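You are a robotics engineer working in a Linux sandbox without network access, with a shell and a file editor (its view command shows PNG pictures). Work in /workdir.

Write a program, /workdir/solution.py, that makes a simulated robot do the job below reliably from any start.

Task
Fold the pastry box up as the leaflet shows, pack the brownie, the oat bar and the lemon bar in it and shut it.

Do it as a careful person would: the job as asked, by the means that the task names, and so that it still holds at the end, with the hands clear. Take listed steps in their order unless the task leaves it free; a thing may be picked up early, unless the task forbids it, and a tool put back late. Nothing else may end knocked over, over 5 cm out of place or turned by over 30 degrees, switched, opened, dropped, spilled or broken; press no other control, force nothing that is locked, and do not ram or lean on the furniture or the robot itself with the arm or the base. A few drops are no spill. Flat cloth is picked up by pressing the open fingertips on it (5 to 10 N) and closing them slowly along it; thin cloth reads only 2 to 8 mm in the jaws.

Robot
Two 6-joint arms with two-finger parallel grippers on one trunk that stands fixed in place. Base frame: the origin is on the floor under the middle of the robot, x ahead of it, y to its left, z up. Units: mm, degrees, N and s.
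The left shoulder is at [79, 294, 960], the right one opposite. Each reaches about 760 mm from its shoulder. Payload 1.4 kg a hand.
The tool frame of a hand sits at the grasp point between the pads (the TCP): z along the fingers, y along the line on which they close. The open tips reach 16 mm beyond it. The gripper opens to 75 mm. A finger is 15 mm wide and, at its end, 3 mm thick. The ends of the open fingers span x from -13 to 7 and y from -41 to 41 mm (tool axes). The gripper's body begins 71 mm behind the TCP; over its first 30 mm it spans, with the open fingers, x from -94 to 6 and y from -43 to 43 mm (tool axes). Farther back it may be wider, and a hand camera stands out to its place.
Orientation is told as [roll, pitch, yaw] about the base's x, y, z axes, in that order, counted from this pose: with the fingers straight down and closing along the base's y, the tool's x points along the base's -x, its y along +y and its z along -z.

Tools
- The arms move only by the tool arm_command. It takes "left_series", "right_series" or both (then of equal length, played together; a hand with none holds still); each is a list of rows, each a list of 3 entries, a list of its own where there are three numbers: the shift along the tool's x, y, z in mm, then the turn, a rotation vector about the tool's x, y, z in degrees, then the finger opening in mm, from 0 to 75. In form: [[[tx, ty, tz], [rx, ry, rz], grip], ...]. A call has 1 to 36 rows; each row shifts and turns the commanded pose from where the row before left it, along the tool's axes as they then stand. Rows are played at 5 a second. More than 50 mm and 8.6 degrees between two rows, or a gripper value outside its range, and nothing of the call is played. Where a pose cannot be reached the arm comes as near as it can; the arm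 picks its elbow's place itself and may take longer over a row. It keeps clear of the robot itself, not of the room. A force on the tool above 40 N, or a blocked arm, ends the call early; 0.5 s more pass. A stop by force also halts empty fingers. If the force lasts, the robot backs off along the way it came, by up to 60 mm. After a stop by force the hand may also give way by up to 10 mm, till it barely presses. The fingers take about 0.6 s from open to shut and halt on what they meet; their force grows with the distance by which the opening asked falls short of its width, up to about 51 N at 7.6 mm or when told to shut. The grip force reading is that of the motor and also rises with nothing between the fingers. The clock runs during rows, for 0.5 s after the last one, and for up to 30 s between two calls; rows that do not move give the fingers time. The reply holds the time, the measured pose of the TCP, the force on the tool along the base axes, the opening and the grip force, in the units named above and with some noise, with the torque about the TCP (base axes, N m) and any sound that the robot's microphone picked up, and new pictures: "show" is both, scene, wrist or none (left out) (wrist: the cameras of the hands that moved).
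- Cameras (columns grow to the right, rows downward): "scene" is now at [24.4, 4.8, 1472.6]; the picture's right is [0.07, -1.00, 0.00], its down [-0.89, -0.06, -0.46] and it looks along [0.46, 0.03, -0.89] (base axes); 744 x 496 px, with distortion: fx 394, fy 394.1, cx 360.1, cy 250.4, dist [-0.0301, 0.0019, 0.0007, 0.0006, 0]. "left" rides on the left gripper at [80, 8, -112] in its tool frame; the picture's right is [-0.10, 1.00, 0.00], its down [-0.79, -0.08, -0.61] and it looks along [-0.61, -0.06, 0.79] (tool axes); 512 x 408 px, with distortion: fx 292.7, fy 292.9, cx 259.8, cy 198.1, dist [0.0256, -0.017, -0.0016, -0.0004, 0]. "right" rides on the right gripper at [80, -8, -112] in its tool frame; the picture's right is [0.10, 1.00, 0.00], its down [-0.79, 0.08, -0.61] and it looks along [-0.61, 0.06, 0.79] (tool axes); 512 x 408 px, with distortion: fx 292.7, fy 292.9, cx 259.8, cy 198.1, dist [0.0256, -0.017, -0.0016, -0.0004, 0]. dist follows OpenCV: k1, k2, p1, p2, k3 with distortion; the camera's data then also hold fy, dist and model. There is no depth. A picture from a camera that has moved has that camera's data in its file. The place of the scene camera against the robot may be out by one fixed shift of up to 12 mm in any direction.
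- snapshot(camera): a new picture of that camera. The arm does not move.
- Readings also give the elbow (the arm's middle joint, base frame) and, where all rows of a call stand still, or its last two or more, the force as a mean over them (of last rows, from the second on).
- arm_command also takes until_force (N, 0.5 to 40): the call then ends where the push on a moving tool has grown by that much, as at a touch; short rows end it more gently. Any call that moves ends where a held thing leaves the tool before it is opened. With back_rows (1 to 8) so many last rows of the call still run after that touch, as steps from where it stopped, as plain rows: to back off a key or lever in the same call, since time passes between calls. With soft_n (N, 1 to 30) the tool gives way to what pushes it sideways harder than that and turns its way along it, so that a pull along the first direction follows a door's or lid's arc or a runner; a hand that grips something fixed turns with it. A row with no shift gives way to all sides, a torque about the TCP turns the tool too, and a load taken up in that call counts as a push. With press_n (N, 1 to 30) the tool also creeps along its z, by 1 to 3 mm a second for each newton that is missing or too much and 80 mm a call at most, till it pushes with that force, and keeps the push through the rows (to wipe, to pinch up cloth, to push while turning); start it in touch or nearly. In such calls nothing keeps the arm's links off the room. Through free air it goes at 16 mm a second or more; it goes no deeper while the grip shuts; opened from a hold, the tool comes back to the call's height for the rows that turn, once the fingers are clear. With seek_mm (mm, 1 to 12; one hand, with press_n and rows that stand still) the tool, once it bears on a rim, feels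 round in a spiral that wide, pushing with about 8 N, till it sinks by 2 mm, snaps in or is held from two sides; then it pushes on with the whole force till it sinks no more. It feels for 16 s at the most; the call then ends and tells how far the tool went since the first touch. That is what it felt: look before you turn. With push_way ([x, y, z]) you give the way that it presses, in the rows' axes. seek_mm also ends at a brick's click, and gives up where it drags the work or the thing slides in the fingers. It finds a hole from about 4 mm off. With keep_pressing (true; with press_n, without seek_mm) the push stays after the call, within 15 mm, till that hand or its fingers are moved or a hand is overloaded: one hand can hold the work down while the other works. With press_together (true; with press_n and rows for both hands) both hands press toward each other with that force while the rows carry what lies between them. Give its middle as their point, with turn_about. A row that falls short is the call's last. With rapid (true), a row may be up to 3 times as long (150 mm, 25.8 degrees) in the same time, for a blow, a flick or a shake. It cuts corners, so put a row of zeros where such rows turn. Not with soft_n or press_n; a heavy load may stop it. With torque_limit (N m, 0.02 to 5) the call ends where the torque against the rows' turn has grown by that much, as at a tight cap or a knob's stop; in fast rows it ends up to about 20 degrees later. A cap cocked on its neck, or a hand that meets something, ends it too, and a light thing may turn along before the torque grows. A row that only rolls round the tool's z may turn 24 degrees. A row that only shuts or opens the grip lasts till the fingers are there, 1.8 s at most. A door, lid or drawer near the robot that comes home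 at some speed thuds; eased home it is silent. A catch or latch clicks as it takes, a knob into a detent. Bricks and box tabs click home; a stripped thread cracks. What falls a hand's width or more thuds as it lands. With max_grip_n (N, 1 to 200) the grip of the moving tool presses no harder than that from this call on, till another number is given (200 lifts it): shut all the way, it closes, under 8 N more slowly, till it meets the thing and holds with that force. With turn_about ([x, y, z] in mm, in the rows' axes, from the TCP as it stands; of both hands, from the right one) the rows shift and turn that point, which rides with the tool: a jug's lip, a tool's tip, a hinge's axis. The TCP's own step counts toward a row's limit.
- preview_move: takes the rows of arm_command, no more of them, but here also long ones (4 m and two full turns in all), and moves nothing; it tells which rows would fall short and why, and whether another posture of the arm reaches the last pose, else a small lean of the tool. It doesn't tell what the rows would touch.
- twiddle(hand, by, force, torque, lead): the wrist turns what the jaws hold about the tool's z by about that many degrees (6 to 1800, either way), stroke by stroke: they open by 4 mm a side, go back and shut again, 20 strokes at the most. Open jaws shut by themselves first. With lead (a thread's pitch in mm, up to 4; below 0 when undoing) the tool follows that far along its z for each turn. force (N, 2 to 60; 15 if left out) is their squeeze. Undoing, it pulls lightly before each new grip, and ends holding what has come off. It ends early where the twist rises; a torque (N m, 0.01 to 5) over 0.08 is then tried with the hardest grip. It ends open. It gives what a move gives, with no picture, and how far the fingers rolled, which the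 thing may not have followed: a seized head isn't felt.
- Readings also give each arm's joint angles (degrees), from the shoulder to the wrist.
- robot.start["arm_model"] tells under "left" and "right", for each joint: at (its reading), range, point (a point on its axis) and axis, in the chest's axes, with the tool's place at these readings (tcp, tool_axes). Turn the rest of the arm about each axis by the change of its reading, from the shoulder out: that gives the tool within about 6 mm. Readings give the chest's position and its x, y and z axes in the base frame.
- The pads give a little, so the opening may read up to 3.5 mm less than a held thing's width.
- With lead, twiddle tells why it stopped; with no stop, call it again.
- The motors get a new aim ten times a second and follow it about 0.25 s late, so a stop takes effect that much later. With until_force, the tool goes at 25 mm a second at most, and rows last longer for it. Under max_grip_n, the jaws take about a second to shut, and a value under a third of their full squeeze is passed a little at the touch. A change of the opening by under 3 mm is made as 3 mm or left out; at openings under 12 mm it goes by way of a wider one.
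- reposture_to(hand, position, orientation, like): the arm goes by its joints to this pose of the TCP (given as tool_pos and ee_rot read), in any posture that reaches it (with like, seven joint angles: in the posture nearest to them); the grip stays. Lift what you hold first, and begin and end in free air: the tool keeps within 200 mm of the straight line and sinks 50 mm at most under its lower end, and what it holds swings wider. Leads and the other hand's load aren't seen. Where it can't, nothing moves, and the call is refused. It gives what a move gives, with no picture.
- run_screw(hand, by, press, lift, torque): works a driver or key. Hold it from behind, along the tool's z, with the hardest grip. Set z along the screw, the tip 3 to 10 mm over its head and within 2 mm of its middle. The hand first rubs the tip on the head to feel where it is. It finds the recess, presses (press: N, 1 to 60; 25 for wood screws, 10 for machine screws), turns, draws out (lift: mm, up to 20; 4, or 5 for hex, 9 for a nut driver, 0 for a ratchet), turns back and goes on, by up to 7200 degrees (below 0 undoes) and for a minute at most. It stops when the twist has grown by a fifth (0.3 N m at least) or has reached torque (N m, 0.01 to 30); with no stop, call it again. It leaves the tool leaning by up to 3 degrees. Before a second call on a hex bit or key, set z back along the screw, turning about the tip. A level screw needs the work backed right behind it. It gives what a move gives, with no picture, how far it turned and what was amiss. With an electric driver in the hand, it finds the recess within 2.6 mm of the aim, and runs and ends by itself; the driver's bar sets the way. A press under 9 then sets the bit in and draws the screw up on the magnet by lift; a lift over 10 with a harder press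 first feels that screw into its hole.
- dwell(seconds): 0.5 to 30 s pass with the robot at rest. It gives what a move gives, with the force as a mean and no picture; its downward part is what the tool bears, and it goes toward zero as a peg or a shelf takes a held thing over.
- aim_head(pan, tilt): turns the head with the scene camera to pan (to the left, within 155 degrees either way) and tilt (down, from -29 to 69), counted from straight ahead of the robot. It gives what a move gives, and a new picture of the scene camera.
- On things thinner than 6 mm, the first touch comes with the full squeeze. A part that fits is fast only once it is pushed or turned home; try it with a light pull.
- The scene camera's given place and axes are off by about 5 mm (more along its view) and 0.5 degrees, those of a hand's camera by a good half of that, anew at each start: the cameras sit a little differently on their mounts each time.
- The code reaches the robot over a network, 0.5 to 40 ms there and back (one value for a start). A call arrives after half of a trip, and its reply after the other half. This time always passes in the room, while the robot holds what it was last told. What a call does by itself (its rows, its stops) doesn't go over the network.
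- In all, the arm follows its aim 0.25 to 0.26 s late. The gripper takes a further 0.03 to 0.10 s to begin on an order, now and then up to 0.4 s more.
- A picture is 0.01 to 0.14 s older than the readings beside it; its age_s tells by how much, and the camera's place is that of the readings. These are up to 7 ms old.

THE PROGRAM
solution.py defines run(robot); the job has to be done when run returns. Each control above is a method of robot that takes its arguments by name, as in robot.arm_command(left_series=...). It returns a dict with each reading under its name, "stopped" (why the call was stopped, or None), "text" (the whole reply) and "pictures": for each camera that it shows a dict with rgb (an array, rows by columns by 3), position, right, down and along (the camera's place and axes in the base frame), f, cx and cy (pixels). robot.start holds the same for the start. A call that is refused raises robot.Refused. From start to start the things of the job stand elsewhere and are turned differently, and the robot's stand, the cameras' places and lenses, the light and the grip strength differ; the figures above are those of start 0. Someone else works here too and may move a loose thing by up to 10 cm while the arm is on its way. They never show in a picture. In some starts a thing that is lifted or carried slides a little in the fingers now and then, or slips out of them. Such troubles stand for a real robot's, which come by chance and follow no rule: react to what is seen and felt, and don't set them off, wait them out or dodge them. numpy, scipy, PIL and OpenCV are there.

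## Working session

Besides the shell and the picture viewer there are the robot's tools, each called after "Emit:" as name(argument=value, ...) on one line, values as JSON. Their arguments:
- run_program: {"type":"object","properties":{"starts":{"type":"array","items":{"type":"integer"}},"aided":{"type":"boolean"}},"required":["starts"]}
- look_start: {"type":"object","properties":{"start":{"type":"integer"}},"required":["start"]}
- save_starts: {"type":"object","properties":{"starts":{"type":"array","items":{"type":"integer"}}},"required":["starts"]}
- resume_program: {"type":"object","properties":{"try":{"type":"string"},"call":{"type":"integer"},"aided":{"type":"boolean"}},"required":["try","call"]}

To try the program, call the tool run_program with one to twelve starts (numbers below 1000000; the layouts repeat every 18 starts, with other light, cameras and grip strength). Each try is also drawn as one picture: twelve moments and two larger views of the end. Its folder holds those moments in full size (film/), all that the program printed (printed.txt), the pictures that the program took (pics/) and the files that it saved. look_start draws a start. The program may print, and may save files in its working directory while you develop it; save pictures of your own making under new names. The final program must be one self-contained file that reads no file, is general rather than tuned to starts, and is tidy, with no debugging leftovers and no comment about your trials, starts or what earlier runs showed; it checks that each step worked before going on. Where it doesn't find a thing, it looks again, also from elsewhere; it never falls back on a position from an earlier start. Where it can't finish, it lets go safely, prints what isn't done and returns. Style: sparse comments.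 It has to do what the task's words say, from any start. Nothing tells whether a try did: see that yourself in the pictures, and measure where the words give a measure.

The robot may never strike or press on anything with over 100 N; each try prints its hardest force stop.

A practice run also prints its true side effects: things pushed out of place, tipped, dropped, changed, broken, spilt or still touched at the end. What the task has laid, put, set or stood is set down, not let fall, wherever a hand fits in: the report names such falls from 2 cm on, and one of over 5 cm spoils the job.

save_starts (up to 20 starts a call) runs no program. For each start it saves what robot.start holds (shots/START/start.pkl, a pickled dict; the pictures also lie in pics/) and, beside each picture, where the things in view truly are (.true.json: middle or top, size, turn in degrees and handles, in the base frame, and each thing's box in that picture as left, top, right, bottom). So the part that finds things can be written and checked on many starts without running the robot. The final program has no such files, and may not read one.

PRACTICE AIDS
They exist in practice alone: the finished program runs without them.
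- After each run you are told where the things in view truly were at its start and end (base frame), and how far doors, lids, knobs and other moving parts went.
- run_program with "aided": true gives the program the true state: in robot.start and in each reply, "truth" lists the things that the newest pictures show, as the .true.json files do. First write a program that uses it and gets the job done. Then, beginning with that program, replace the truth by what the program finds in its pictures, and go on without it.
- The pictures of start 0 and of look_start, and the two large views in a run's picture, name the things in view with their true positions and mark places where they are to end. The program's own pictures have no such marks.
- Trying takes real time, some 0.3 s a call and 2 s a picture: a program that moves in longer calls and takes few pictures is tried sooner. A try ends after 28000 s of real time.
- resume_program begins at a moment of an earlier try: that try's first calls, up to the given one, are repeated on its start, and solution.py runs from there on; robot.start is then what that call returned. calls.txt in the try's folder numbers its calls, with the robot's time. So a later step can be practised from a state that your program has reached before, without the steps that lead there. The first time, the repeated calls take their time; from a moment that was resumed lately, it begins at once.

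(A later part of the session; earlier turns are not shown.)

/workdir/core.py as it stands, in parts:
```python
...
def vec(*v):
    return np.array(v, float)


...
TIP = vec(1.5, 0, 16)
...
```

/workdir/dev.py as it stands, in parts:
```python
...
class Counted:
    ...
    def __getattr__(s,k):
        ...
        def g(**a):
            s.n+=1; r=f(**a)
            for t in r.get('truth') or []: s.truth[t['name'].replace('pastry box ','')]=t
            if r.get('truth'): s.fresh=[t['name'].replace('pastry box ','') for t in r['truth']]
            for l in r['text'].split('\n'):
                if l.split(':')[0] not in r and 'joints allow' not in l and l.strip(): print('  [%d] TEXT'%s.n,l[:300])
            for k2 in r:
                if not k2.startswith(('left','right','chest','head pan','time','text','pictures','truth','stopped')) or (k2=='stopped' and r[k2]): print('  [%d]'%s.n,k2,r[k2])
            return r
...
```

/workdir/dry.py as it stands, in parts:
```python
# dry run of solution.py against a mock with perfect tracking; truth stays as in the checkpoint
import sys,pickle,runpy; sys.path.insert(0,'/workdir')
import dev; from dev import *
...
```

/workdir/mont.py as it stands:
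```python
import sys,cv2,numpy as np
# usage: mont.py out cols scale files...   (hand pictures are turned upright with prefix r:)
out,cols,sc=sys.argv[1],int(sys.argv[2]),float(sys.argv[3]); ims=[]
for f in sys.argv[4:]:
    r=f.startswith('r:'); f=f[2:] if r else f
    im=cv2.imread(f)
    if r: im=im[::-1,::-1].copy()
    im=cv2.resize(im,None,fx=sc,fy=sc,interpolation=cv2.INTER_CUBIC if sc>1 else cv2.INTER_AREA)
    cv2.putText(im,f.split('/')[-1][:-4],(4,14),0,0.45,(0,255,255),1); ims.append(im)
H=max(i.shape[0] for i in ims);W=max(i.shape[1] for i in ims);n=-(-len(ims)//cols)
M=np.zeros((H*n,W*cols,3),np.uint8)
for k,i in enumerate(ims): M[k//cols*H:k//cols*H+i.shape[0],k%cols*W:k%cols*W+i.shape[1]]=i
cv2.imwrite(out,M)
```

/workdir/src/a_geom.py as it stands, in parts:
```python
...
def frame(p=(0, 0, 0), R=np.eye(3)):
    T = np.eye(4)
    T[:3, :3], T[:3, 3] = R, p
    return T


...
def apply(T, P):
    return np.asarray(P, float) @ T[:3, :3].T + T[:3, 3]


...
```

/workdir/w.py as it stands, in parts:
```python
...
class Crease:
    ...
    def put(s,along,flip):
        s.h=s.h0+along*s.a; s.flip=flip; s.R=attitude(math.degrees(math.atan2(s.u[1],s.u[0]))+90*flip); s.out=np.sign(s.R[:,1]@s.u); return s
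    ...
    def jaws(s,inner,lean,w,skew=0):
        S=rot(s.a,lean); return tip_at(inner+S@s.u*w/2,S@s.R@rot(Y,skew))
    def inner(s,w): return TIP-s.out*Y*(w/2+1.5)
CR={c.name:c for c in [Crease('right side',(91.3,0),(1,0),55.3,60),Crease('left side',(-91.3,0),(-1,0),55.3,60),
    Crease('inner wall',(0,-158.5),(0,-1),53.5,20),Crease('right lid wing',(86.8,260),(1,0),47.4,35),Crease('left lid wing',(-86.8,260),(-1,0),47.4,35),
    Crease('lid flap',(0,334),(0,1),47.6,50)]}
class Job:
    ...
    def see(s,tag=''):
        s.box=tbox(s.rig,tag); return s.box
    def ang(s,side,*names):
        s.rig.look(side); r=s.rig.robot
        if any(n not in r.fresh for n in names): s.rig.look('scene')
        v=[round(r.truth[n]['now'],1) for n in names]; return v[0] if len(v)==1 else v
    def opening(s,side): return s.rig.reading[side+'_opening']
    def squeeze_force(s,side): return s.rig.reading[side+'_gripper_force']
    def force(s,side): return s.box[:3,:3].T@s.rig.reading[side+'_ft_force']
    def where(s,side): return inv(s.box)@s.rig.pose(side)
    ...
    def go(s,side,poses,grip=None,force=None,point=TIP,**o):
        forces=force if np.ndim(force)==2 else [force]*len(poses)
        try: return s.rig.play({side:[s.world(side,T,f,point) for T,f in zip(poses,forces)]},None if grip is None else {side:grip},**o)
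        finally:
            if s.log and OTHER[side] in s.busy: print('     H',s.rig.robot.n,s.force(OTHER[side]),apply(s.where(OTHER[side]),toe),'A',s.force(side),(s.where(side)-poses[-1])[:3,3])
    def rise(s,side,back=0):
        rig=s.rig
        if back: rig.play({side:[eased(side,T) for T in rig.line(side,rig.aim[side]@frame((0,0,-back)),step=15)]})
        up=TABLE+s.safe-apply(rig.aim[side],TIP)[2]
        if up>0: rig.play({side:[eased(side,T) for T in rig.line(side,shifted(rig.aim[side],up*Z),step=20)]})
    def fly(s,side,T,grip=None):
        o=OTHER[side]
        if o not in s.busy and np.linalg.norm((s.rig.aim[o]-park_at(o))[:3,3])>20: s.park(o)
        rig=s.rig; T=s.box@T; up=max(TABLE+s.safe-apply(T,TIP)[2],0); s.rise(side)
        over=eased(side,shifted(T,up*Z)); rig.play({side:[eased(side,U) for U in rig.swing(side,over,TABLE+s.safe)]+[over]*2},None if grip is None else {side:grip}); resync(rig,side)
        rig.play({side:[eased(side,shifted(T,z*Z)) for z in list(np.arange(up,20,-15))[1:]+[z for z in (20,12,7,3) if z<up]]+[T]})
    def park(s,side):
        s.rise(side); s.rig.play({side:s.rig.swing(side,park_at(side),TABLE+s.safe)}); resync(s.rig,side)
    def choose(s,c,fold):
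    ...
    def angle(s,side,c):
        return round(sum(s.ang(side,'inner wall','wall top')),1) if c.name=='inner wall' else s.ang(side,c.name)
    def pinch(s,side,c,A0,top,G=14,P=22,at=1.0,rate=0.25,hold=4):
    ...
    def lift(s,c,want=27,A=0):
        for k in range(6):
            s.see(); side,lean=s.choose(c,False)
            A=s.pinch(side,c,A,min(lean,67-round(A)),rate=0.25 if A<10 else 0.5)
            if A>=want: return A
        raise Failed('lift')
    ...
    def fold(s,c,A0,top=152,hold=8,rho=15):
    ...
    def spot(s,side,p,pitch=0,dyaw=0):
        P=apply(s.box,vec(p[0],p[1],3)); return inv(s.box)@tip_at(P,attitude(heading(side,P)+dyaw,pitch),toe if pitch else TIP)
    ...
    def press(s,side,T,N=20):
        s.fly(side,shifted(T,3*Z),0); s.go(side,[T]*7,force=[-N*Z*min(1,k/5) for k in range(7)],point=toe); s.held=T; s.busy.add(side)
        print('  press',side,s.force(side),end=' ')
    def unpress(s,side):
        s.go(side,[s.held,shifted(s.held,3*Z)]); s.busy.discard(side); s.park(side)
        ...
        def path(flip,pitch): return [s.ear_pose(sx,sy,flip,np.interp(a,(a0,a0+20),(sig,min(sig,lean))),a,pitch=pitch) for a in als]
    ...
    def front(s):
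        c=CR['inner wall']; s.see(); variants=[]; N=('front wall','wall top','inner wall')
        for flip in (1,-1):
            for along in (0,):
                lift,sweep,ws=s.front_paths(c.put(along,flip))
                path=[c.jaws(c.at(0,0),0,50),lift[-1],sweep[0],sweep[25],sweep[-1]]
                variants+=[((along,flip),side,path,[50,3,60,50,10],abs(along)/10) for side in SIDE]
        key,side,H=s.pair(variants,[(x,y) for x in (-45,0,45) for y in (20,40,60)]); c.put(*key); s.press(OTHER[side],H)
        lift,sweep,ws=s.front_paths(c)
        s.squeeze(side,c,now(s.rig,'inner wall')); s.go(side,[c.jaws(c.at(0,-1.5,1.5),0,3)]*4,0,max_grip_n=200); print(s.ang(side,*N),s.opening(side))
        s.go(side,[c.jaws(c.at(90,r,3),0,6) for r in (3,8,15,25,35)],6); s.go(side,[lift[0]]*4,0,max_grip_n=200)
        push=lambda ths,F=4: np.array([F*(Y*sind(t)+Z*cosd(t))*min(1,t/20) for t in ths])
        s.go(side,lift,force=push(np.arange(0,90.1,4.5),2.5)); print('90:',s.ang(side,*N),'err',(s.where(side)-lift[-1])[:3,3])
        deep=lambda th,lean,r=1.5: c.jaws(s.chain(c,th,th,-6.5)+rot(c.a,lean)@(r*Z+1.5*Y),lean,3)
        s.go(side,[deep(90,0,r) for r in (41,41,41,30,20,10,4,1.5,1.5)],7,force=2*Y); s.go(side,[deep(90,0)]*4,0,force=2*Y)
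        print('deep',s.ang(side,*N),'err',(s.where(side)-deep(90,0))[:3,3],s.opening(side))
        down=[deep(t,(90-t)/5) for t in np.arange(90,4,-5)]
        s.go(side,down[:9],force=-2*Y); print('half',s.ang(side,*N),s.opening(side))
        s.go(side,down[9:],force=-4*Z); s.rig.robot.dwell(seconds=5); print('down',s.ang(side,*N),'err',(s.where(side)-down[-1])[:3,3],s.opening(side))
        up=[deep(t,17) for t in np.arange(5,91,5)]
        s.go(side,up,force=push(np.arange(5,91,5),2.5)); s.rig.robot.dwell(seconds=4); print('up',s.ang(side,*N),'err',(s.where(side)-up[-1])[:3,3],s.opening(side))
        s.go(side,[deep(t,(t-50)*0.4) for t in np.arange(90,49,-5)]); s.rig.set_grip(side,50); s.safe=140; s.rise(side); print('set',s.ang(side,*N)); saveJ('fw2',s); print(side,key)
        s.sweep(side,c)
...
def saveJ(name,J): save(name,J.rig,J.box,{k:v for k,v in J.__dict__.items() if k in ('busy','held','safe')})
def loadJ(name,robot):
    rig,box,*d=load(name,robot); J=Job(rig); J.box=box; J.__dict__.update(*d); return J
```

```bash
cd /workdir && cat > solution.py <<'EOF'
import sys; sys.path.insert(0,'/workdir')
from w import *
def run(robot):
    J=loadJ('tray',robot); c=CR['inner wall'].put(0,1); side='right'; N=('front wall','wall top','inner wall')
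    def rep(t): print(t,J.ang(side,*N,'left side'),'o',J.opening(side),'g',J.squeeze_force(side),J.force(side),apply(J.where(side),TIP),apply(J.where(side),PALM0))
    PALM0=vec(-94,0,-71)
    J.press('left',J.spot('left',(0,60),30,0),16); J.safe=120
    def P(yo,zo,yi,zi,g=0):
        w=math.hypot(yi-yo,zi-zo); return c.jaws(vec(-45,yi,zi),-math.degrees(math.atan2(zi-zo,yi-yo)),w,g),w
    K=[(-146,40,-85,82,0),(-122,40,-61,82,0),(-99,46,-39,88,0),(-98,46,-56,60,0),(-98,40,-57,49,0),(-98,32,-60,38,5),(-98,28,-66,30,14),(-98,27,-72,27,22)]
    J.fly(side,*P(*K[0]))
    R=[P(*k) for a,b in zip(K,K[1:]) for k in np.linspace(a,b,8)[1:]]
    J.go(side,[r[0] for r in R]+[R[-1][0]]*3,[r[1] for r in R],force=vec(0,1.5,-1.5)); rep('swept')
    for z in (24,21,18,15,12,9):
        J.go(side,[P(-98,z,-72,z,22)[0]]*3); rep(z)
        if J.force(side)[2]>12: break
    saveJ('palm',J)
EOF
python3 dry.py | tail -8
```

```text
  press left [0. 0. 0.] swept [51.5, 30.6, 69.9, 83.4] o 26.0 g 10 [0. 0. 0.] [-42.9 -80.9  24.9] [ 77.8 -82.3  71. ]
24 [51.5, 30.6, 69.9, 83.4] o 26.0 g 10 [0. 0. 0.] [-45. -85.  24.] [ 76.1 -85.   68.9]
21 [51.5, 30.6, 69.9, 83.4] o 26.0 g 10 [0. 0. 0.] [-45. -85.  21.] [ 76.1 -85.   65.9]
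18 [51.5, 30.6, 69.9, 83.4] o 26.0 g 10 [0. 0. 0.] [-45. -85.  18.] [ 76.1 -85.   62.9]
15 [51.5, 30.6, 69.9, 83.4] o 26.0 g 10 [0. 0. 0.] [-45. -85.  15.] [ 76.1 -85.   59.9]
12 [51.5, 30.6, 69.9, 83.4] o 26.0 g 10 [0. 0. 0.] [-45. -85.  12.] [ 76.1 -85.   56.9]
9 [51.5, 30.6, 69.9, 83.4] o 26.0 g 10 [0. 0. 0.] [-45. -85.   9.] [ 76.1 -85.   53.9]
(save) palm
```

Emit:
resume_program(try="051_start15", call=387, aided=true)

```text
start 15: the program ran to its end; ended at 755 s after 17 calls; force stops 0; side effects: bake box is still touched; bake box inner is still touched; bake box roll is still touched; picture: runs/061_start15/film.png
truly, at the start (base frame, mm): pastry box middle [379.0, -87.0, 741.0], turned 9.0 degrees; brownie middle [605.0, -350.0, 752.0], turned 143.0 degrees; pastry box inside top [378.0, -85.0, 743.0], turned 9.0 degrees; oat bar middle [507.0, -350.0, 751.0], turned 73.0 degrees; lemon bar middle [574.0, -503.0, 750.0], turned -17.0 degrees; pastry box left back ear middle [242.0, 17.0, 741.0], turned to 0.0 degrees (shut 90.0, open 0.0); pastry box back wall middle [360.0, 36.0, 741.0], turned to -0.0 degrees (shut 90.0, open 0.0); pastry box left side middle [261.0, -104.0, 741.0], turned to -0.0 degrees (shut 90.0, open 0.0); pastry box left lid wing middle [234.0, 141.0, 741.0], turned to 0.0 degrees (shut 90.0, open 0.0); pastry box lid middle [342.0, 154.0, 741.0], turned to 0.0 degrees (shut 90.0, open 0.0); pastry box right back ear middle [478.0, 53.0, 741.0], turned to 0.0 degrees (shut 90.0, open 0.0); pastry box inner wall middle [406.0, -270.0, 741.0], turned to -0.0 degrees (shut 90.0, open 0.0); pastry box left front ear middle [279.0, -226.0, 741.0], turned to -0.0 degrees (shut 90.0, open 0.0); pastry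 box right side middle [496.0, -69.0, 741.0], turned to 0.0 degrees (shut 90.0, open 0.0); pastry box wall top middle [402.0, -240.0, 741.0], turned to -0.0 degrees (shut 90.0, open 0.0); pastry box front wall middle [397.0, -209.0, 741.0], turned to -0.0 degrees (shut 90.0, open 0.0)
truly, at the end (base frame, mm): pastry box middle [403.0, -56.0, 741.0], turned 6.0 degrees; brownie middle [605.0, -350.0, 752.0], turned 143.0 degrees; pastry box inside top [403.0, -54.0, 743.0], turned 6.0 degrees; lemon bar middle [574.0, -503.0, 750.0], turned -17.0 degrees; pastry box left front ear middle [349.0, -155.0, 771.0], turned to 91.1 degrees (shut 90.0, open 0.0); pastry box inner wall middle [411.0, -135.0, 776.0], turned to 105.1 degrees (shut 90.0, open 0.0); pastry box front wall middle [413.0, -152.0, 769.0], turned to 90.3 degrees (shut 90.0, open 0.0); pastry box wall top middle [413.0, -149.0, 799.0], turned to 49.4 degrees (shut 90.0, open 0.0); pastry box back wall middle [389.0, 68.0, 741.0], turned to 0.0 degrees (shut 90.0, open 0.0); pastry box left back ear middle [329.0, 33.0, 771.0], turned to 82.8 degrees (shut 90.0, open 0.0); pastry box right back ear middle [456.0, 47.0, 771.0], turned to 82.9 degrees (shut 90.0, open 0.0); pastry box left side middle [310.0, -66.0, 769.0], turned to 86.9 degrees (shut 90.0, open 0.0); pastry box right front ear middle [476.0, -141.0, 771.0], turned to 91.1 degrees (shut 90.0, open 0.0); pastry box right side middle [495.0, -46.0, 769.0], turned to 86.9 degrees (shut 90.0, open 0.0); pastry box lid middle [377.0, 186.0, 741.0], turned to -0.0 degrees (shut 90.0, open 0.0); pastry box left lid wing middle [268.0, 178.0, 742.0], turned to 1.2 degrees (shut 90.0, open 0.0)
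truly, parts that move: pastry box left back ear turns from 90 (shut) to 0 (open) degrees: 0 at the start, 0 to 82.8 on the way, 82.8 at the end; pastry box back wall turns from 90 (shut) to 0 (open) degrees: -0 at the start, -0 to -0 on the way, 0 at the end; pastry box left side turns from 90 (shut) to 0 (open) degrees: -0 at the start, -0 to 86.9 on the way, 86.9 at the end; pastry box left lid wing turns from 90 (shut) to 0 (open) degrees: 0 at the start, 0 to 1.2 on the way, 1.2 at the end; pastry box lid turns from 90 (shut) to 0 (open) degrees: 0 at the start, 0 to 0 on the way, -0 at the end; pastry box right back ear turns from 90 (shut) to 0 (open) degrees: 0 at the start, 0 to 83.1 on the way, 82.9 at the end; pastry box inner wall turns from 90 (shut) to 0 (open) degrees: -0 at the start, -0 to 111.7 on the way, 105.1 at the end; pastry box left front ear turns from 90 (shut) to 0 (open) degrees: -0 at the start, -0 to 91.7 on the way, 91.1 at the end
  press left [-2.5  3.2 23. ]   [394] stopped stopped in row 16 (right hand): the held thing left the tool; the commanded pose is now the measured one
  [396] taken 
swept [89.5, 45.2, 107.9, 86.7] o 26.4 g 1.8 [-2.6 -2.4  1.7] [-48.  -84.1  28.7] [ 73.6 -84.5  72.2]
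  [398] taken 
24 [89.3, 45.2, 108.6, 86.6] o 26.4 g 1.1 [ 0.1 -0.   3.2] [-48.2 -85.3  27.7] [ 73.5 -85.8  71.2]
  [400] taken 
21 [89.2, 45.3, 109.5, 86.6] o 26.4 g 1.5 [-4.  -2.   5.5] [-48.8 -85.1  25.6] [ 72.9 -85.8  68.9]
  [402] taken 
18 [89.2, 45.4, 109.4, 86.6] o 26.5 g 1.4 [-5.8 -2.4  7.6] [-48.9 -84.8  25.2] [ 72.8 -85.5  68.3]
  [404] taken 
15 [90.3, 49.4, 105.3, 86.9] o 27.0 g 0.2 [-4.5 -1.  14. ] [-48.8 -85.9  25. ] [ 73.3 -85.8  67. ]
CHECKPOINT palm call 404
```

```bash
cd /workdir && sed -i "s/'pictures','truth','stopped'))/'pictures','truth','stopped','taken'))/" dev.py && cat > solution.py <<'EOF'
import sys; sys.path.insert(0,'/workdir')
from w import *
def run(robot):
    J=loadJ('palm',robot); c=CR['inner wall'].put(0,1); side='right'; N=('front wall','wall top','inner wall')
    def rep(t): print(t,J.ang(side,*N,'left side'),'o',J.opening(side),'g',J.squeeze_force(side),J.force(side),apply(J.where(side),TIP),apply(J.where(side),PALM0))
    PALM0=vec(-94,0,-64)
    P=lambda w,z=24: c.jaws(vec(-45,-98.3+max(w,9.5),z),0,max(w,9.5),22)
    st=[8,26]
    def do(F,w,n=6,**o):
        ws=list(np.linspace(st[1],w,n))+[w]*3; fs=list(np.linspace(st[0],F,n))+[F]*3
        J.go(side,[P(x) for x in ws],ws,force=[-f*Z for f in fs],point=PALM0,**o); st[:]=F,w; rep((F,w))
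    try:
        do(14,26); do(20,26); do(26,26); J.rig.robot.dwell(seconds=5); do(20,26); do(20,18); do(20,12); do(20,6); do(24,14); do(30,14); do(30,6); do(30,14); do(0,14); do(0,24)
    except Failed as e: print(e)
    J.safe=110; J.rise(side); rep('up'); J.park(side); J.unpress('left'); J.see(); saveJ('latched',J)
EOF
python3 dry.py | tail -2
```

```text
up [90.3, 49.4, 105.3, 86.9] o 24.0 g 10 [0. 0. 0.] [-45.  -86.3 110. ] [ 73.5 -86.3 148.4]
(save) latched
```

Emit:
resume_program(try="061_start15", call=404, aided=true)

```text
start 15: the program ran to its end; ended at 804 s after 38 calls; force stops 0; side effects: none; picture: runs/062_start15/film.png
truly, at the start (base frame, mm): pastry box middle [379.0, -87.0, 741.0], turned 9.0 degrees; brownie middle [605.0, -350.0, 752.0], turned 143.0 degrees; pastry box inside top [378.0, -85.0, 743.0], turned 9.0 degrees; oat bar middle [507.0, -350.0, 751.0], turned 73.0 degrees; lemon bar middle [574.0, -503.0, 750.0], turned -17.0 degrees; pastry box left back ear middle [242.0, 17.0, 741.0], turned to 0.0 degrees (shut 90.0, open 0.0); pastry box back wall middle [360.0, 36.0, 741.0], turned to -0.0 degrees (shut 90.0, open 0.0); pastry box left side middle [261.0, -104.0, 741.0], turned to -0.0 degrees (shut 90.0, open 0.0); pastry box left lid wing middle [234.0, 141.0, 741.0], turned to 0.0 degrees (shut 90.0, open 0.0); pastry box lid middle [342.0, 154.0, 741.0], turned to 0.0 degrees (shut 90.0, open 0.0); pastry box right back ear middle [478.0, 53.0, 741.0], turned to 0.0 degrees (shut 90.0, open 0.0); pastry box inner wall middle [406.0, -270.0, 741.0], turned to -0.0 degrees (shut 90.0, open 0.0); pastry box left front ear middle [279.0, -226.0, 741.0], turned to -0.0 degrees (shut 90.0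, open 0.0); pastry box right side middle [496.0, -69.0, 741.0], turned to 0.0 degrees (shut 90.0, open 0.0); pastry box wall top middle [402.0, -240.0, 741.0], turned to -0.0 degrees (shut 90.0, open 0.0); pastry box front wall middle [397.0, -209.0, 741.0], turned to -0.0 degrees (shut 90.0, open 0.0)
truly, at the end (base frame, mm): pastry box middle [401.0, -53.0, 742.0], turned 6.0 degrees; brownie middle [605.0, -350.0, 752.0], turned 143.0 degrees; pastry box inside top [401.0, -52.0, 743.0], turned 6.0 degrees; oat bar middle [507.0, -350.0, 751.0], turned 73.0 degrees; lemon bar middle [574.0, -503.0, 750.0], turned -17.0 degrees; pastry box lid flap middle [361.0, 302.0, 742.0], turned to 0.7 degrees (shut 90.0, open 0.0); pastry box left lid wing middle [265.0, 180.0, 742.0], turned to 1.1 degrees (shut 90.0, open 0.0); pastry box wall top middle [411.0, -146.0, 797.0], turned to 90.1 degrees (shut 90.0, open 0.0); pastry box lid middle [374.0, 188.0, 741.0], turned to -0.0 degrees (shut 90.0, open 0.0); pastry box front wall middle [411.0, -150.0, 769.0], turned to 89.5 degrees (shut 90.0, open 0.0); pastry box inner wall middle [411.0, -142.0, 769.0], turned to 89.2 degrees (shut 90.0, open 0.0); pastry box left side middle [309.0, -63.0, 769.0], turned to 89.3 degrees (shut 90.0, open 0.0); pastry box right front ear middle [473.0, -139.0, 769.0], turned to 89.6 degrees (shut 90.0, open 0.0); pastry box right lid wing middle [482.0, 204.0, 742.0], turned to 1.1 degrees (shut 90.0, open 0.0); pastry box left back ear middle [328.0, 36.0, 769.0], turned to 82.8 degrees (shut 90.0, open 0.0); pastry box back wall middle [387.0, 70.0, 742.0], turned to 0.0 degrees (shut 90.0, open 0.0)
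truly, parts that move: pastry box left back ear turns from 90 (shut) to 0 (open) degrees: 0 at the start, 0 to 82.8 on the way, 82.8 at the end; pastry box back wall turns from 90 (shut) to 0 (open) degrees: -0 at the start, -0 to -0 on the way, 0 at the end; pastry box left side turns from 90 (shut) to 0 (open) degrees: -0 at the start, -0 to 89.3 on the way, 89.3 at the end; pastry box left lid wing turns from 90 (shut) to 0 (open) degrees: 0 at the start, 0 to 1.2 on the way, 1.1 at the end; pastry box lid turns from 90 (shut) to 0 (open) degrees: 0 at the start, 0 to 0 on the way, -0 at the end; pastry box right back ear turns from 90 (shut) to 0 (open) degrees: 0 at the start, 0 to 83.1 on the way, 82.9 at the end; pastry box inner wall turns from 90 (shut) to 0 (open) degrees: -0 at the start, -0 to 111.7 on the way, 89.2 at the end; pastry box left front ear turns from 90 (shut) to 0 (open) degrees: -0 at the start, -0 to 91.7 on the way, 89.6 at the end
(14, 26) [88.8, 56.2, 99.8, 86.9] o 26.4 g 4.0 [-4.3 -1.4 15.9] [-49.1 -86.7  23.7] [ 70.1 -86.4  59.9]
  [407] stopped stopped in row 9 (right hand): the held thing left the tool; the commanded pose is now the measured one
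(20, 26) [88.8, 57.5, 99.5, 87.0] o 26.0 g 1.8 [ 1.6  0.1 22.7] [-51.4 -87.6  22. ] [ 68.  -86.4  57.4]
(26, 26) [88.5, 66.6, 91.1, 87.4] o 26.2 g 2.8 [ 3.2  0.8 27.1] [-51.9 -88.   20.2] [ 67.6 -86.6  55.3]
  [413] stopped stopped in row 9 (right hand): the held thing left the tool; the commanded pose is now the measured one
(20, 26) [88.5, 77.0, 81.4, 88.1] o 26.2 g 2.7 [-1.9  1.6 24. ] [-51.4 -88.2  20.3] [ 68.1 -86.2  55.6]
  [416] stopped stopped in row 9 (right hand): the held thing left the tool; the commanded pose is now the measured one
(20, 18) [89.0, 77.7, 91.5, 88.4] o 18.2 g 0.5 [-0.8 -0.  22.6] [-52.  -90.8  20.9] [ 67.5 -90.5  55.9]
(20, 12) [89.3, 72.5, 100.2, 88.3] o 13.8 g 22.6 [-6.1  1.2 24.1] [-51.4 -93.2  20.5] [ 68.  -89.9  56.1]
(20, 6) [89.9, 71.9, 108.2, 88.5] o 9.2 g 31.1 [-1.8  3.8 25. ] [-51.9 -95.   20.3] [ 67.5 -91.6  55.8]
  [423] heard click, click
(24, 14) [90.1, 87.4, 93.0, 89.1] o 14.3 g 0.1 [-0.5 -0.7 26.3] [-52.5 -91.9  19.3] [ 67.2 -91.9  54. ]
(30, 14) [90.0, 89.8, 90.7, 89.2] o 14.3 g 0.5 [ 1.7  1.2 27.1] [-53.3 -92.5  15.9] [ 66.2 -92.7  51. ]
(30, 6) [89.5, 90.6, 89.9, 89.2] o 9.4 g 32.4 [-5.3  2.2 27.2] [-54.  -95.8  14.6] [ 65.6 -92.5  49.5]
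(30, 14) [89.5, 90.3, 89.0, 89.3] o 12.6 g 1.4 [-0.2  1.9 29.1] [-54.2 -94.   15.4] [ 65.6 -93.2  49.6]
(0, 14) [89.5, 90.3, 89.0, 89.3] o 12.4 g 0.9 [-2.9 -0.5  2.5] [-48.9 -92.1  22.2] [ 70.3 -92.1  58.6]
(0, 24) [89.5, 90.1, 89.2, 89.3] o 25.0 g 0.0 [ 1.8 -0.7  0.5] [-48.3 -88.   22.8] [ 70.8 -89.4  59.4]
up [89.5, 90.1, 89.2, 89.3] o 25.2 g 0.0 [-3.9 -1.   0.2] [-47.3 -86.9 106.2] [ 71.4 -88.  143.9]
   RESYNC right [1.9 2.1 2.8] [0.  0.5 0.8]
[442] : (401 -53 742 y6 t0) Ls=89 RFe=90 LBe=83 RBe=83 FW=90 WT=90 IW=89 Lw=1 Rw=1 flap=1
CHECKPOINT latched call 442
```

```bash
cd /workdir
python3 - <<'EOF'
import cv2
a=cv2.imread('/workdir/v/o0.png');print(a.shape)
EOF
```

```text
(819, 1023, 3)
```

View /workdir/v/o0.png

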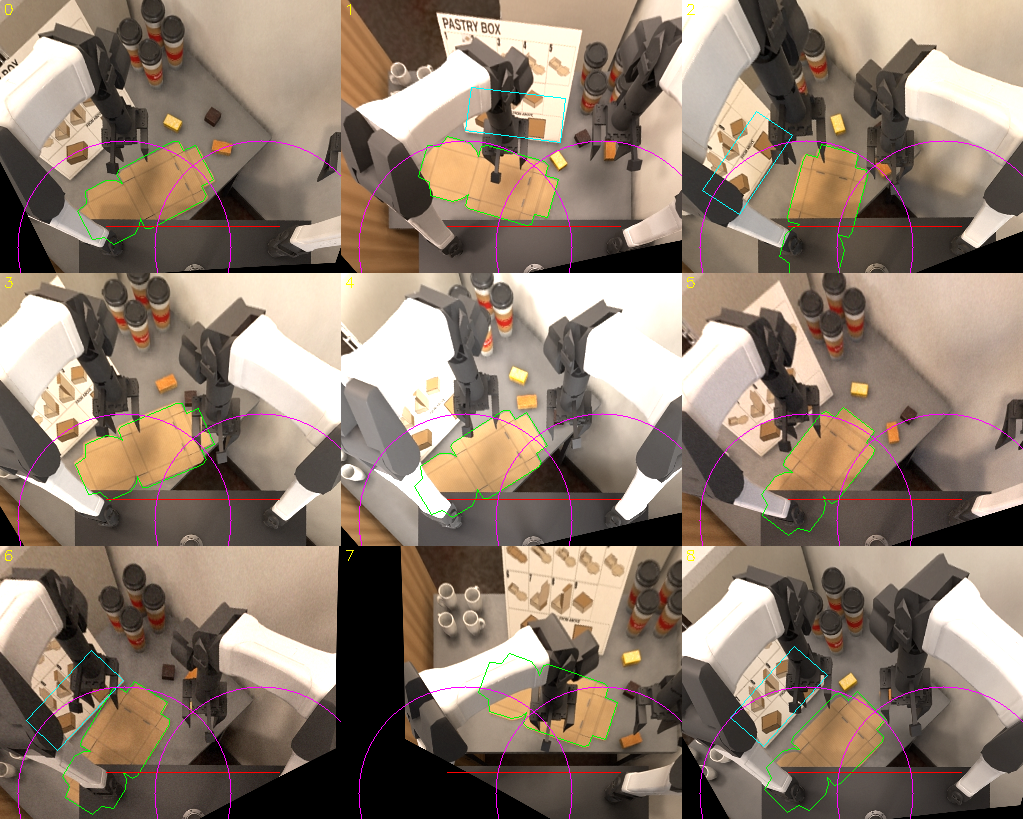

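View /workdir/v/o1.png

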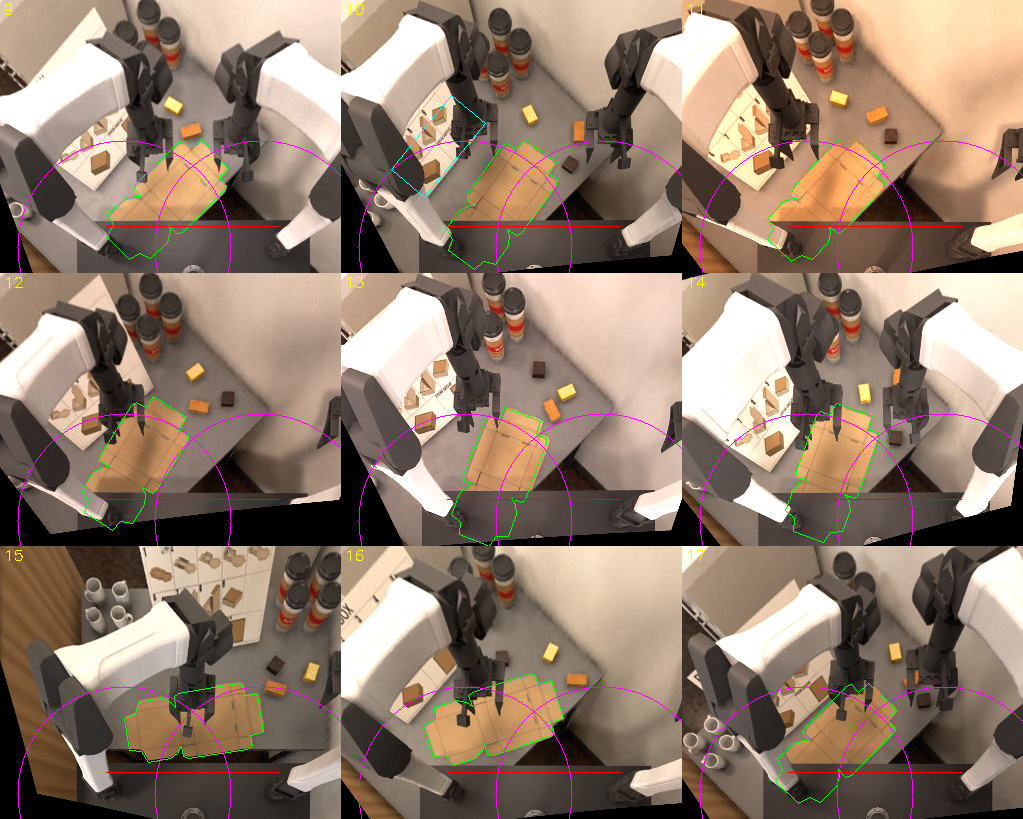

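```bash
cd /workdir && cat > solution.py <<'EOF'
import sys; sys.path.insert(0,'/workdir')
from w import *
def run(robot):
    J=loadJ('latched',robot); J.safe=100; b0=J.box
    for dx,dy,dyaw in ((0,0,0),(0,-40,0),(-20,-80,0),(0,0,15),(20,0,30)):
        J.box=frame((dx,dy,0))@b0@frame(R=rot(Z,dyaw)); print(dx,dy,dyaw)
        for n in ('right lid wing','left lid wing','lid flap'):
            for f in (False,True):
                try: J.choose(CR[n],f)
                except Exception as e: print('  ',n,f,e)
EOF
python3 dry.py
```

```text
0 0 0
  choose right lid wing left 0.0 1 59 41
  choose right lid wing left 17.5 -1 0 26
  choose left lid wing left 0.0 1 47 27
  choose left lid wing left 17.5 -1 36 16
  choose lid flap left 0.0 -1 59 82
  choose lid flap left -50.0 -1 0 29
0 -40 0
  choose right lid wing left 0.0 -1 59 113
  choose right lid wing left 0.0 -1 0 28
  choose left lid wing left 0.0 1 47 27
  choose left lid wing left -35.0 1 -36 6
  choose lid flap left 0.0 -1 59 82
  choose lid flap left 0.0 -1 -12 26
-20 -80 0
  choose right lid wing left 0.0 -1 59 114
  choose right lid wing left 35.0 -1 0 27
  choose left lid wing left 35.0 1 55 3
  choose left lid wing left -35.0 1 -36 11
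  choose lid flap left 0.0 -1 55 63
  choose lid flap left 25.0 -1 -24 39
0 0 15
  choose right lid wing left 0.0 -1 59 152
  choose right lid wing left 0.0 -1 12 34
   left lid wing False max() iterable argument is empty
   left lid wing True max() iterable argument is empty
  choose lid flap left 50.0 -1 59 44
  choose lid flap left 50.0 -1 -12 19
20 0 30
  choose right lid wing left 17.5 -1 59 104
  choose right lid wing left 35.0 -1 24 24
   left lid wing False max() iterable argument is empty
   left lid wing True max() iterable argument is empty
  choose lid flap left 25.0 -1 59 1
  choose lid flap left 25.0 -1 0 -3
   lid flap True no way
```

```bash
cd /workdir && cat > solution.py <<'EOF'
import sys; sys.path.insert(0,'/workdir')
from w import *
def run(robot):
    J=loadJ('latched',robot); J.safe=100; J.busy=set()
    for n in ('lid flap','right lid wing','left lid wing'):
        A=J.lift(CR[n]); saveJ('l_'+n[:4].strip(),J); J.fold(CR[n],A); saveJ('f_'+n[:4].strip(),J)
    J.park('left'); J.see(); saveJ('wings',J)
EOF
timeout 100 python3 dry.py 2>&1 | tail -2 | cut -c1-200
```

```text
    raise Failed('lift')
core.Failed: lift
```

Emit:
resume_program(try="062_start15", call=442, aided=true)

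```text
start 15: the program crashed; ended at 1302 s after 231 calls; force stops 1, the hardest at 40 N; side effects: bake box left dust is still touched; bake box flap is still touched; picture: runs/063_start15/film.png
truly, at the start (base frame, mm): pastry box middle [379.0, -87.0, 741.0], turned 9.0 degrees; brownie middle [605.0, -350.0, 752.0], turned 143.0 degrees; pastry box inside top [378.0, -85.0, 743.0], turned 9.0 degrees; oat bar middle [507.0, -350.0, 751.0], turned 73.0 degrees; lemon bar middle [574.0, -503.0, 750.0], turned -17.0 degrees; pastry box left back ear middle [242.0, 17.0, 741.0], turned to 0.0 degrees (shut 90.0, open 0.0); pastry box back wall middle [360.0, 36.0, 741.0], turned to -0.0 degrees (shut 90.0, open 0.0); pastry box left side middle [261.0, -104.0, 741.0], turned to -0.0 degrees (shut 90.0, open 0.0); pastry box left lid wing middle [234.0, 141.0, 741.0], turned to 0.0 degrees (shut 90.0, open 0.0); pastry box lid middle [342.0, 154.0, 741.0], turned to 0.0 degrees (shut 90.0, open 0.0); pastry box right back ear middle [478.0, 53.0, 741.0], turned to 0.0 degrees (shut 90.0, open 0.0); pastry box inner wall middle [406.0, -270.0, 741.0], turned to -0.0 degrees (shut 90.0, open 0.0); pastry box left front ear middle [279.0, -226.0, 741.0], turned to -0.0 degrees (shut 90.0, open 0.0); pastry box right side middle [496.0, -69.0, 741.0], turned to 0.0 degrees (shut 90.0, open 0.0); pastry box wall top middle [402.0, -240.0, 741.0], turned to -0.0 degrees (shut 90.0, open 0.0); pastry box front wall middle [397.0, -209.0, 741.0], turned to -0.0 degrees (shut 90.0, open 0.0)
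truly, at the end (base frame, mm): pastry box middle [423.0, -62.0, 781.0], turned 6.0 degrees; brownie middle [605.0, -350.0, 752.0], turned 143.0 degrees; pastry box inside top [423.0, -61.0, 782.0], turned 6.0 degrees; oat bar middle [507.0, -350.0, 751.0], turned 73.0 degrees; lemon bar middle [574.0, -503.0, 750.0], turned -17.0 degrees; pastry box left lid wing middle [322.0, 177.0, 785.0], turned to 122.9 degrees (shut 90.0, open 0.0); pastry box lid middle [397.0, 178.0, 766.0], turned to -6.6 degrees (shut 90.0, open 0.0); pastry box lid flap middle [385.0, 290.0, 747.0], turned to 0.2 degrees (shut 90.0, open 0.0); pastry box right lid wing middle [486.0, 195.0, 784.0], turned to 81.8 degrees (shut 90.0, open 0.0); pastry box back wall middle [410.0, 61.0, 782.0], turned to -4.6 degrees (shut 90.0, open 0.0); pastry box left back ear middle [351.0, 27.0, 813.0], turned to 82.5 degrees (shut 90.0, open 0.0); pastry box right back ear middle [476.0, 40.0, 810.0], turned to 82.0 degrees (shut 90.0, open 0.0); pastry box wall top middle [435.0, -157.0, 833.0], turned to 89.9 degrees (shut 90.0, open 0.0); pastry box left side middle [333.0, -73.0, 810.0], turned to 89.2 degrees (shut 90.0, open 0.0); pastry box front wall middle [434.0, -159.0, 806.0], turned to 89.5 degrees (shut 90.0, open 0.0); pastry box inner wall middle [434.0, -152.0, 806.0], turned to 89.4 degrees (shut 90.0, open 0.0)
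truly, parts that move: pastry box left back ear turns from 90 (shut) to 0 (open) degrees: 0 at the start, 0 to 82.8 on the way, 82.5 at the end; pastry box back wall turns from 90 (shut) to 0 (open) degrees: -0 at the start, -4.6 to 0.6 on the way, -4.6 at the end; pastry box left side turns from 90 (shut) to 0 (open) degrees: -0 at the start, -0 to 89.3 on the way, 89.2 at the end; pastry box left lid wing turns from 90 (shut) to 0 (open) degrees: 0 at the start, 0 to 122.9 on the way, 122.9 at the end; pastry box lid turns from 90 (shut) to 0 (open) degrees: 0 at the start, -6.6 to 3.2 on the way, -6.6 at the end; pastry box right back ear turns from 90 (shut) to 0 (open) degrees: 0 at the start, 0 to 82.9 on the way, 82 at the end; pastry box inner wall turns from 90 (shut) to 0 (open) degrees: -0 at the start, -0 to 109.1 on the way, 89.4 at the end; pastry box left front ear turns from 90 (shut) to 0 (open) degrees: -0 at the start, -0 to 91.1 on the way, 89.6 at the end
ap=66
  choose left lid wing left 35.0 1 55 18
   RESYNC left [-1.9  3.5 -1. ] [ 0.6 -1.  -0.1]
  pinch left lid wing err [-0.5 -0.  -0.5] from 4.4 w 46.3 o 42.7 g 12 F [-5.1 -4.7 28.3] 7:42.7/13 15:42.7/12 23:42.5/12 31:38.4/0 set 7.7
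[637] : (396 -57 742 y6 t0) Ls=89 LFe=90 LBe=83 RBe=82 FW=90 WT=90 IW=89 Lw=8 Rw=82 flap=66
  choose left lid wing left 35.0 1 55 18
  pinch left lid wing err [ 1.1 -0.3 -0.5] from 7.7 w 46.0 o 44.4 g 15 F [-3.8 -3.3 26.9] 7:44.0/14 15:43.9/12 23:43.7/11 31:43.5/10 39:43.4/10 47:43.2/8 55:42.2/12 top 64.7 [-2.6  0.3 15.8]   [658] stopped stopped in row 2 (left hand): the held thing left the tool; the commanded pose is now the measured one
set 34.4
CHECKPOINT l_left call 663
[664] : (396 -56 742 y6 t0) Ls=89 LFe=90 LBe=82 RBe=82 FW=90 WT=90 IW=89 Lw=34 Rw=82 flap=66
  choose left lid wing left 17.5 -1 36 11
  [668] stopped stopped in row 16 (left hand): the held thing left the tool; the commanded pose is now the measured one
  squeeze left lid wing 89.2 o 2.0   [673] stopped stopped in row 14 (left hand): the force on the tool passed its limit at 40 N (the readings are from after the stop); the commanded pose is now the measured one
  [673] stops so far 1, the hardest at 40 N
Traceback (most recent call last):
  File "solution.py", line 6, in run
    A=J.lift(CR[n]); saveJ('l_'+n[:4].strip(),J); J.fold(CR[n],A); saveJ('f_'+n[:4].strip(),J)
                                                  ~~~~~~^^^^^^^^^
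  File "/workdir/w.py", line 173, in fold
    ths=np.linspace(90,top,16); s.go(side,[face(t) for t in ths],force=[-Z*(1+(t-90)/20) for t in ths]); s.rig.robot.dwell(seconds=hold)
                                ~~~~^^^^^^^^^^^^^^^^^^^^^^^^^^^^^^^^^^^^^^^^^^^^^^^^^^^^^^^^^^^^^^^^^^^
  File "/workdir/w.py", line 102, in go
    try: return s.rig.play({side:[s.world(side,T,f,point) for T,f in zip(poses,forces)]},None if grip is None else {side:grip},**o)
                ~~~~~~~~~~^^^^^^^^^^^^^^^^^^^^^^^^^^^^^^^^^^^^^^^^^^^^^^^^^^^^^^^^^^^^^^^^^^^^^^^^^^^^^^^^^^^^^^^^^^^^^^^^^^^^^^^^^
  File "/workdir/w.py", line 61, in play
    raise Failed(why)
core.Failed: stopped in row 14 (left hand): the force on the tool passed its limit at 40 N (the readings are from after the stop); the commanded pose is now the measured one
```

```bash
cd /workdir && sed 's/stopped stopped in row \([0-9]*\) ([a-z]* hand): the held thing left the tool; the commanded pose is now the measured one/LEFT/' runs/063_start15/printed.txt | cut -c1-260 | head -70; P=runs/063_start15; python3 mont.py v/a.png 1 1 $P/film.png
```

```text
[443] : (401 -53 742 y6 t0) Ls=89 LFe=90 LBe=83 RBe=83 FW=90 WT=90 IW=89 Lw=1 Rw=1 flap=1
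  choose lid flap left 0.0 -1 59 82
  pinch lid flap err [-3.8  4.3  1.6] from 0.0 w 46.6 o 42.2 g 10 F [ 2.5  1.  23.7] 7:42.0/9 15:42.0/10 23:41.8/9 27:39.4/0 set 7.1
[459] : (400 -52 742 y7 t0) Ls=89 LFe=90 LBe=83 RBe=83 FW=90 WT=90 IW=89 Lw=1 Rw=1 flap=7
  choose lid flap left 0.0 -1 59 82
   RESYNC left [ 4.9 -0.1 -0.4] [-1.1  1.4 -0.3]
  pinch lid flap err [-0.4 -0.2  1.9] from 7.1 w 46.2 o 45.7 g 11 F [ 1.8  0.8 25.1] 7:45.6/11 15:45.1/15 23:44.4/12 31:43.9/8 39:43.4/13 47:43.0/12 55:42.7/10 top 68.1 [ 1.5  1.6 17.9]   [482] LEFT
set 37.1
CHECKPOINT l_lid call 487
[488] : (399 -53 742 y6 t0) Ls=89 LFe=90 LBe=83 RBe=83 FW=90 WT=90 IW=89 Lw=1 Rw=1 flap=37
  choose lid flap left -50.0 -1 0 30
  squeeze lid flap 83.3 o 8.0 top 138.9 hand 61.6 set 82.2
CHECKPOINT f_lid call 502
[503] : (397 -53 742 y6 t0) Ls=89 LFe=90 LBe=83 RBe=82 FW=90 WT=90 IW=89 Lw=1 Rw=1 flap=82
  choose right lid wing left 0.0 1 59 41
  pinch right lid wing err [0.7 0.3 0.2] from 0.0 w 46.4 o 45.7 g 11 F [-0.3  2.1 23.7] 7:45.6/9 15:45.1/15 23:44.9/13 31:44.2/10 39:38.1/0 set 15.5
[522] : (398 -57 742 y6 t0) Rs=89 LFe=90 LBe=83 RBe=82 FW=90 WT=90 IW=89 Lw=1 Rw=16 flap=69
  choose right lid wing left 0.0 1 59 40
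  pinch right lid wing err [ 1.5 -3.1  0.4] from 15.5 w 44.7 o 43.9 g 11 F [ 0.7  2.1 23. ] 7:43.5/9 15:43.2/9 23:42.8/14 31:42.3/12 39:42.2/10 47:41.8/9 top 69.1 [-3.7  1.  22. ]   [542] LEFT
set 38.7
CHECKPOINT l_righ call 547
[548] : (400 -56 742 y6 t0) Rs=89 LFe=90 LBe=83 RBe=82 FW=90 WT=90 IW=89 Lw=1 Rw=39 flap=66
  choose right lid wing left 17.5 -1 0 26
  [552] LEFT
  squeeze right lid wing 86.4 o 3.2 top 138.8 hand 61.8 set 82.1
CHECKPOINT f_righ call 563
[564] : (396 -57 742 y6 t0) Rs=89 LFe=90 LBe=83 RBe=82 FW=90 WT=90 IW=89 Lw=1 Rw=82 flap=66
  choose left lid wing left 0.0 1 47 25
  pinch left lid wing err [-1.3  0.  -0.7] from 0.0 w 46.4 o 43.5 g 13 F [-1.6 -0.9 26.8] 7:43.4/12 15:43.0/10 19:40.6/0 set 0.1
[578] : (396 -57 742 y6 t0) Ls=89 LFe=90 LBe=83 RBe=82 FW=90 WT=90 IW=89 Rw=82 flap=66
  choose left lid wing left -17.5 1 47 25
  pinch left lid wing err [-0.1 -2.3  1.1] from 0.1 w 46.4 o 42.7 g 11 F [-2.4 -4.4 24.4] 7:42.7/11 15:40.5/0 set 0.1
[591] : (396 -57 742 y6 t0) Ls=89 LFe=90 LBe=83 RBe=82 FW=90 WT=90 IW=89 Rw=82 flap=66
  choose left lid wing left 35.0 1 55 19
  pinch left lid wing err [ 0.5 -2.6  0.5] from 0.1 w 46.4 o 42.5 g 15 F [-2.1 -1.  26.2] 7:42.5/14 15:39.4/0 set 0.1
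[604] : (396 -57 742 y6 t0) Ls=89 LFe=90 LBe=83 RBe=82 FW=90 WT=90 IW=89 Rw=82 flap=66
  choose left lid wing left 35.0 1 55 19
  pinch left lid wing err [ 2.  -2.8  1.4] from 0.1 w 46.4 o 45.2 g 16 F [-2.6 -1.7 24.4] 7:45.2/14 15:44.9/13 23:38.8/0 set 4.4
[619] : (396 -57 742 y6 t0) Ls=89 LFe=90 LBe=83 RBe=82 FW=90 WT=90 IW=89 Lw=4 Rw=82 flap=66
  choose left lid wing left 35.0 1 55 18
   RESYNC left [-1.9  3.5 -1. ] [ 0.6 -1.  -0.1]
  pinch left lid wing err [-0.5 -0.  -0.5] from 4.4 w 46.3 o 42.7 g 12 F [-5.1 -4.7 28.3] 7:42.7/13 15:42.7/12 23:42.5/12 31:38.4/0 set 7.7
[637] : (396 -57 742 y6 t0) Ls=89 LFe=90 LBe=83 RBe=82 FW=90 WT=90 IW=89 Lw=8 Rw=82 flap=66
  choose left lid wing left 35.0 1 55 18
  pinch left lid wing err [ 1.1 -0.3 -0.5] from 7.7 w 46.0 o 44.4 g 15 F [-3.8 -3.3 26.9] 7:44.0/14 15:43.9/12 23:43.7/11 31:43.5/10 39:43.4/10 47:43.2/8 55:42.2/12 top 64.7 [-2.6  0.3 15.8]   [658] LEFT
set 34.4
CHECKPOINT l_left call 663
[664] : (396 -56 742 y6 t0) Ls=89 LFe=90 LBe=82 RBe=82 FW=90 WT=90 IW=89 Lw=34 Rw=82 flap=66
  choose left lid wing left 17.5 -1 36 11
  [668] LEFT
  squeeze left lid wing 89.2 o 2.0   [673] stopped stopped in row 14 (left hand): the force on the tool passed its limit at 40 N (the readings are from after the stop); the commanded pose is now the measured one
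  [673] stops so far 1, the hardest at 40 N
Traceback (most recent call last):
  File "solution.py", line 6, in run
    A=J.lift(CR[n]); saveJ('l_'+n[:4].strip(),J); J.fold(CR[n],A); saveJ('f_'+n[:4].strip(),J)
                                                  ~~~~~~^^^^^^^^^
  File "/workdir/w.py", line 173, in fold
    ths=np.linspace(90,top,16); s.go(side,[face(t) for t in ths],force=[-Z*(1+(t-90)/20) for t in ths]); s.rig.robot.dwell(seconds=hold)
                                ~~~~^^^^^^^^^^^^^^^^^^^^^^^^^^^^^^^^^^^^^^^^^^^^^^^^^^^^^^^^^^^^^^^^^^^
  File "/workdir/w.py", line 102, in go
    try: return s.rig.play({side:[s.world(side,T,f,point) for T,f in zip(poses,forces)]},None if grip is None else {side:grip},**o)
                ~~~~~~~~~~^^^^^^^^^^^^^^^^^^^^^^^^^^^^^^^^^^^^^^^^^^^^^^^^^^^^^^^^^^^^^^^^^^^^^^^^^^^^^^^^^^^^^^^^^^^^^^^^^^^^^^^^^
  File "/workdir/w.py", line 61, in play
    raise Failed(why)
core.Failed: stopped in row 14 (left hand): the force on the tool passed its limit at 40 N (the readings are from after the stop); the commanded pose is now the measured one
```

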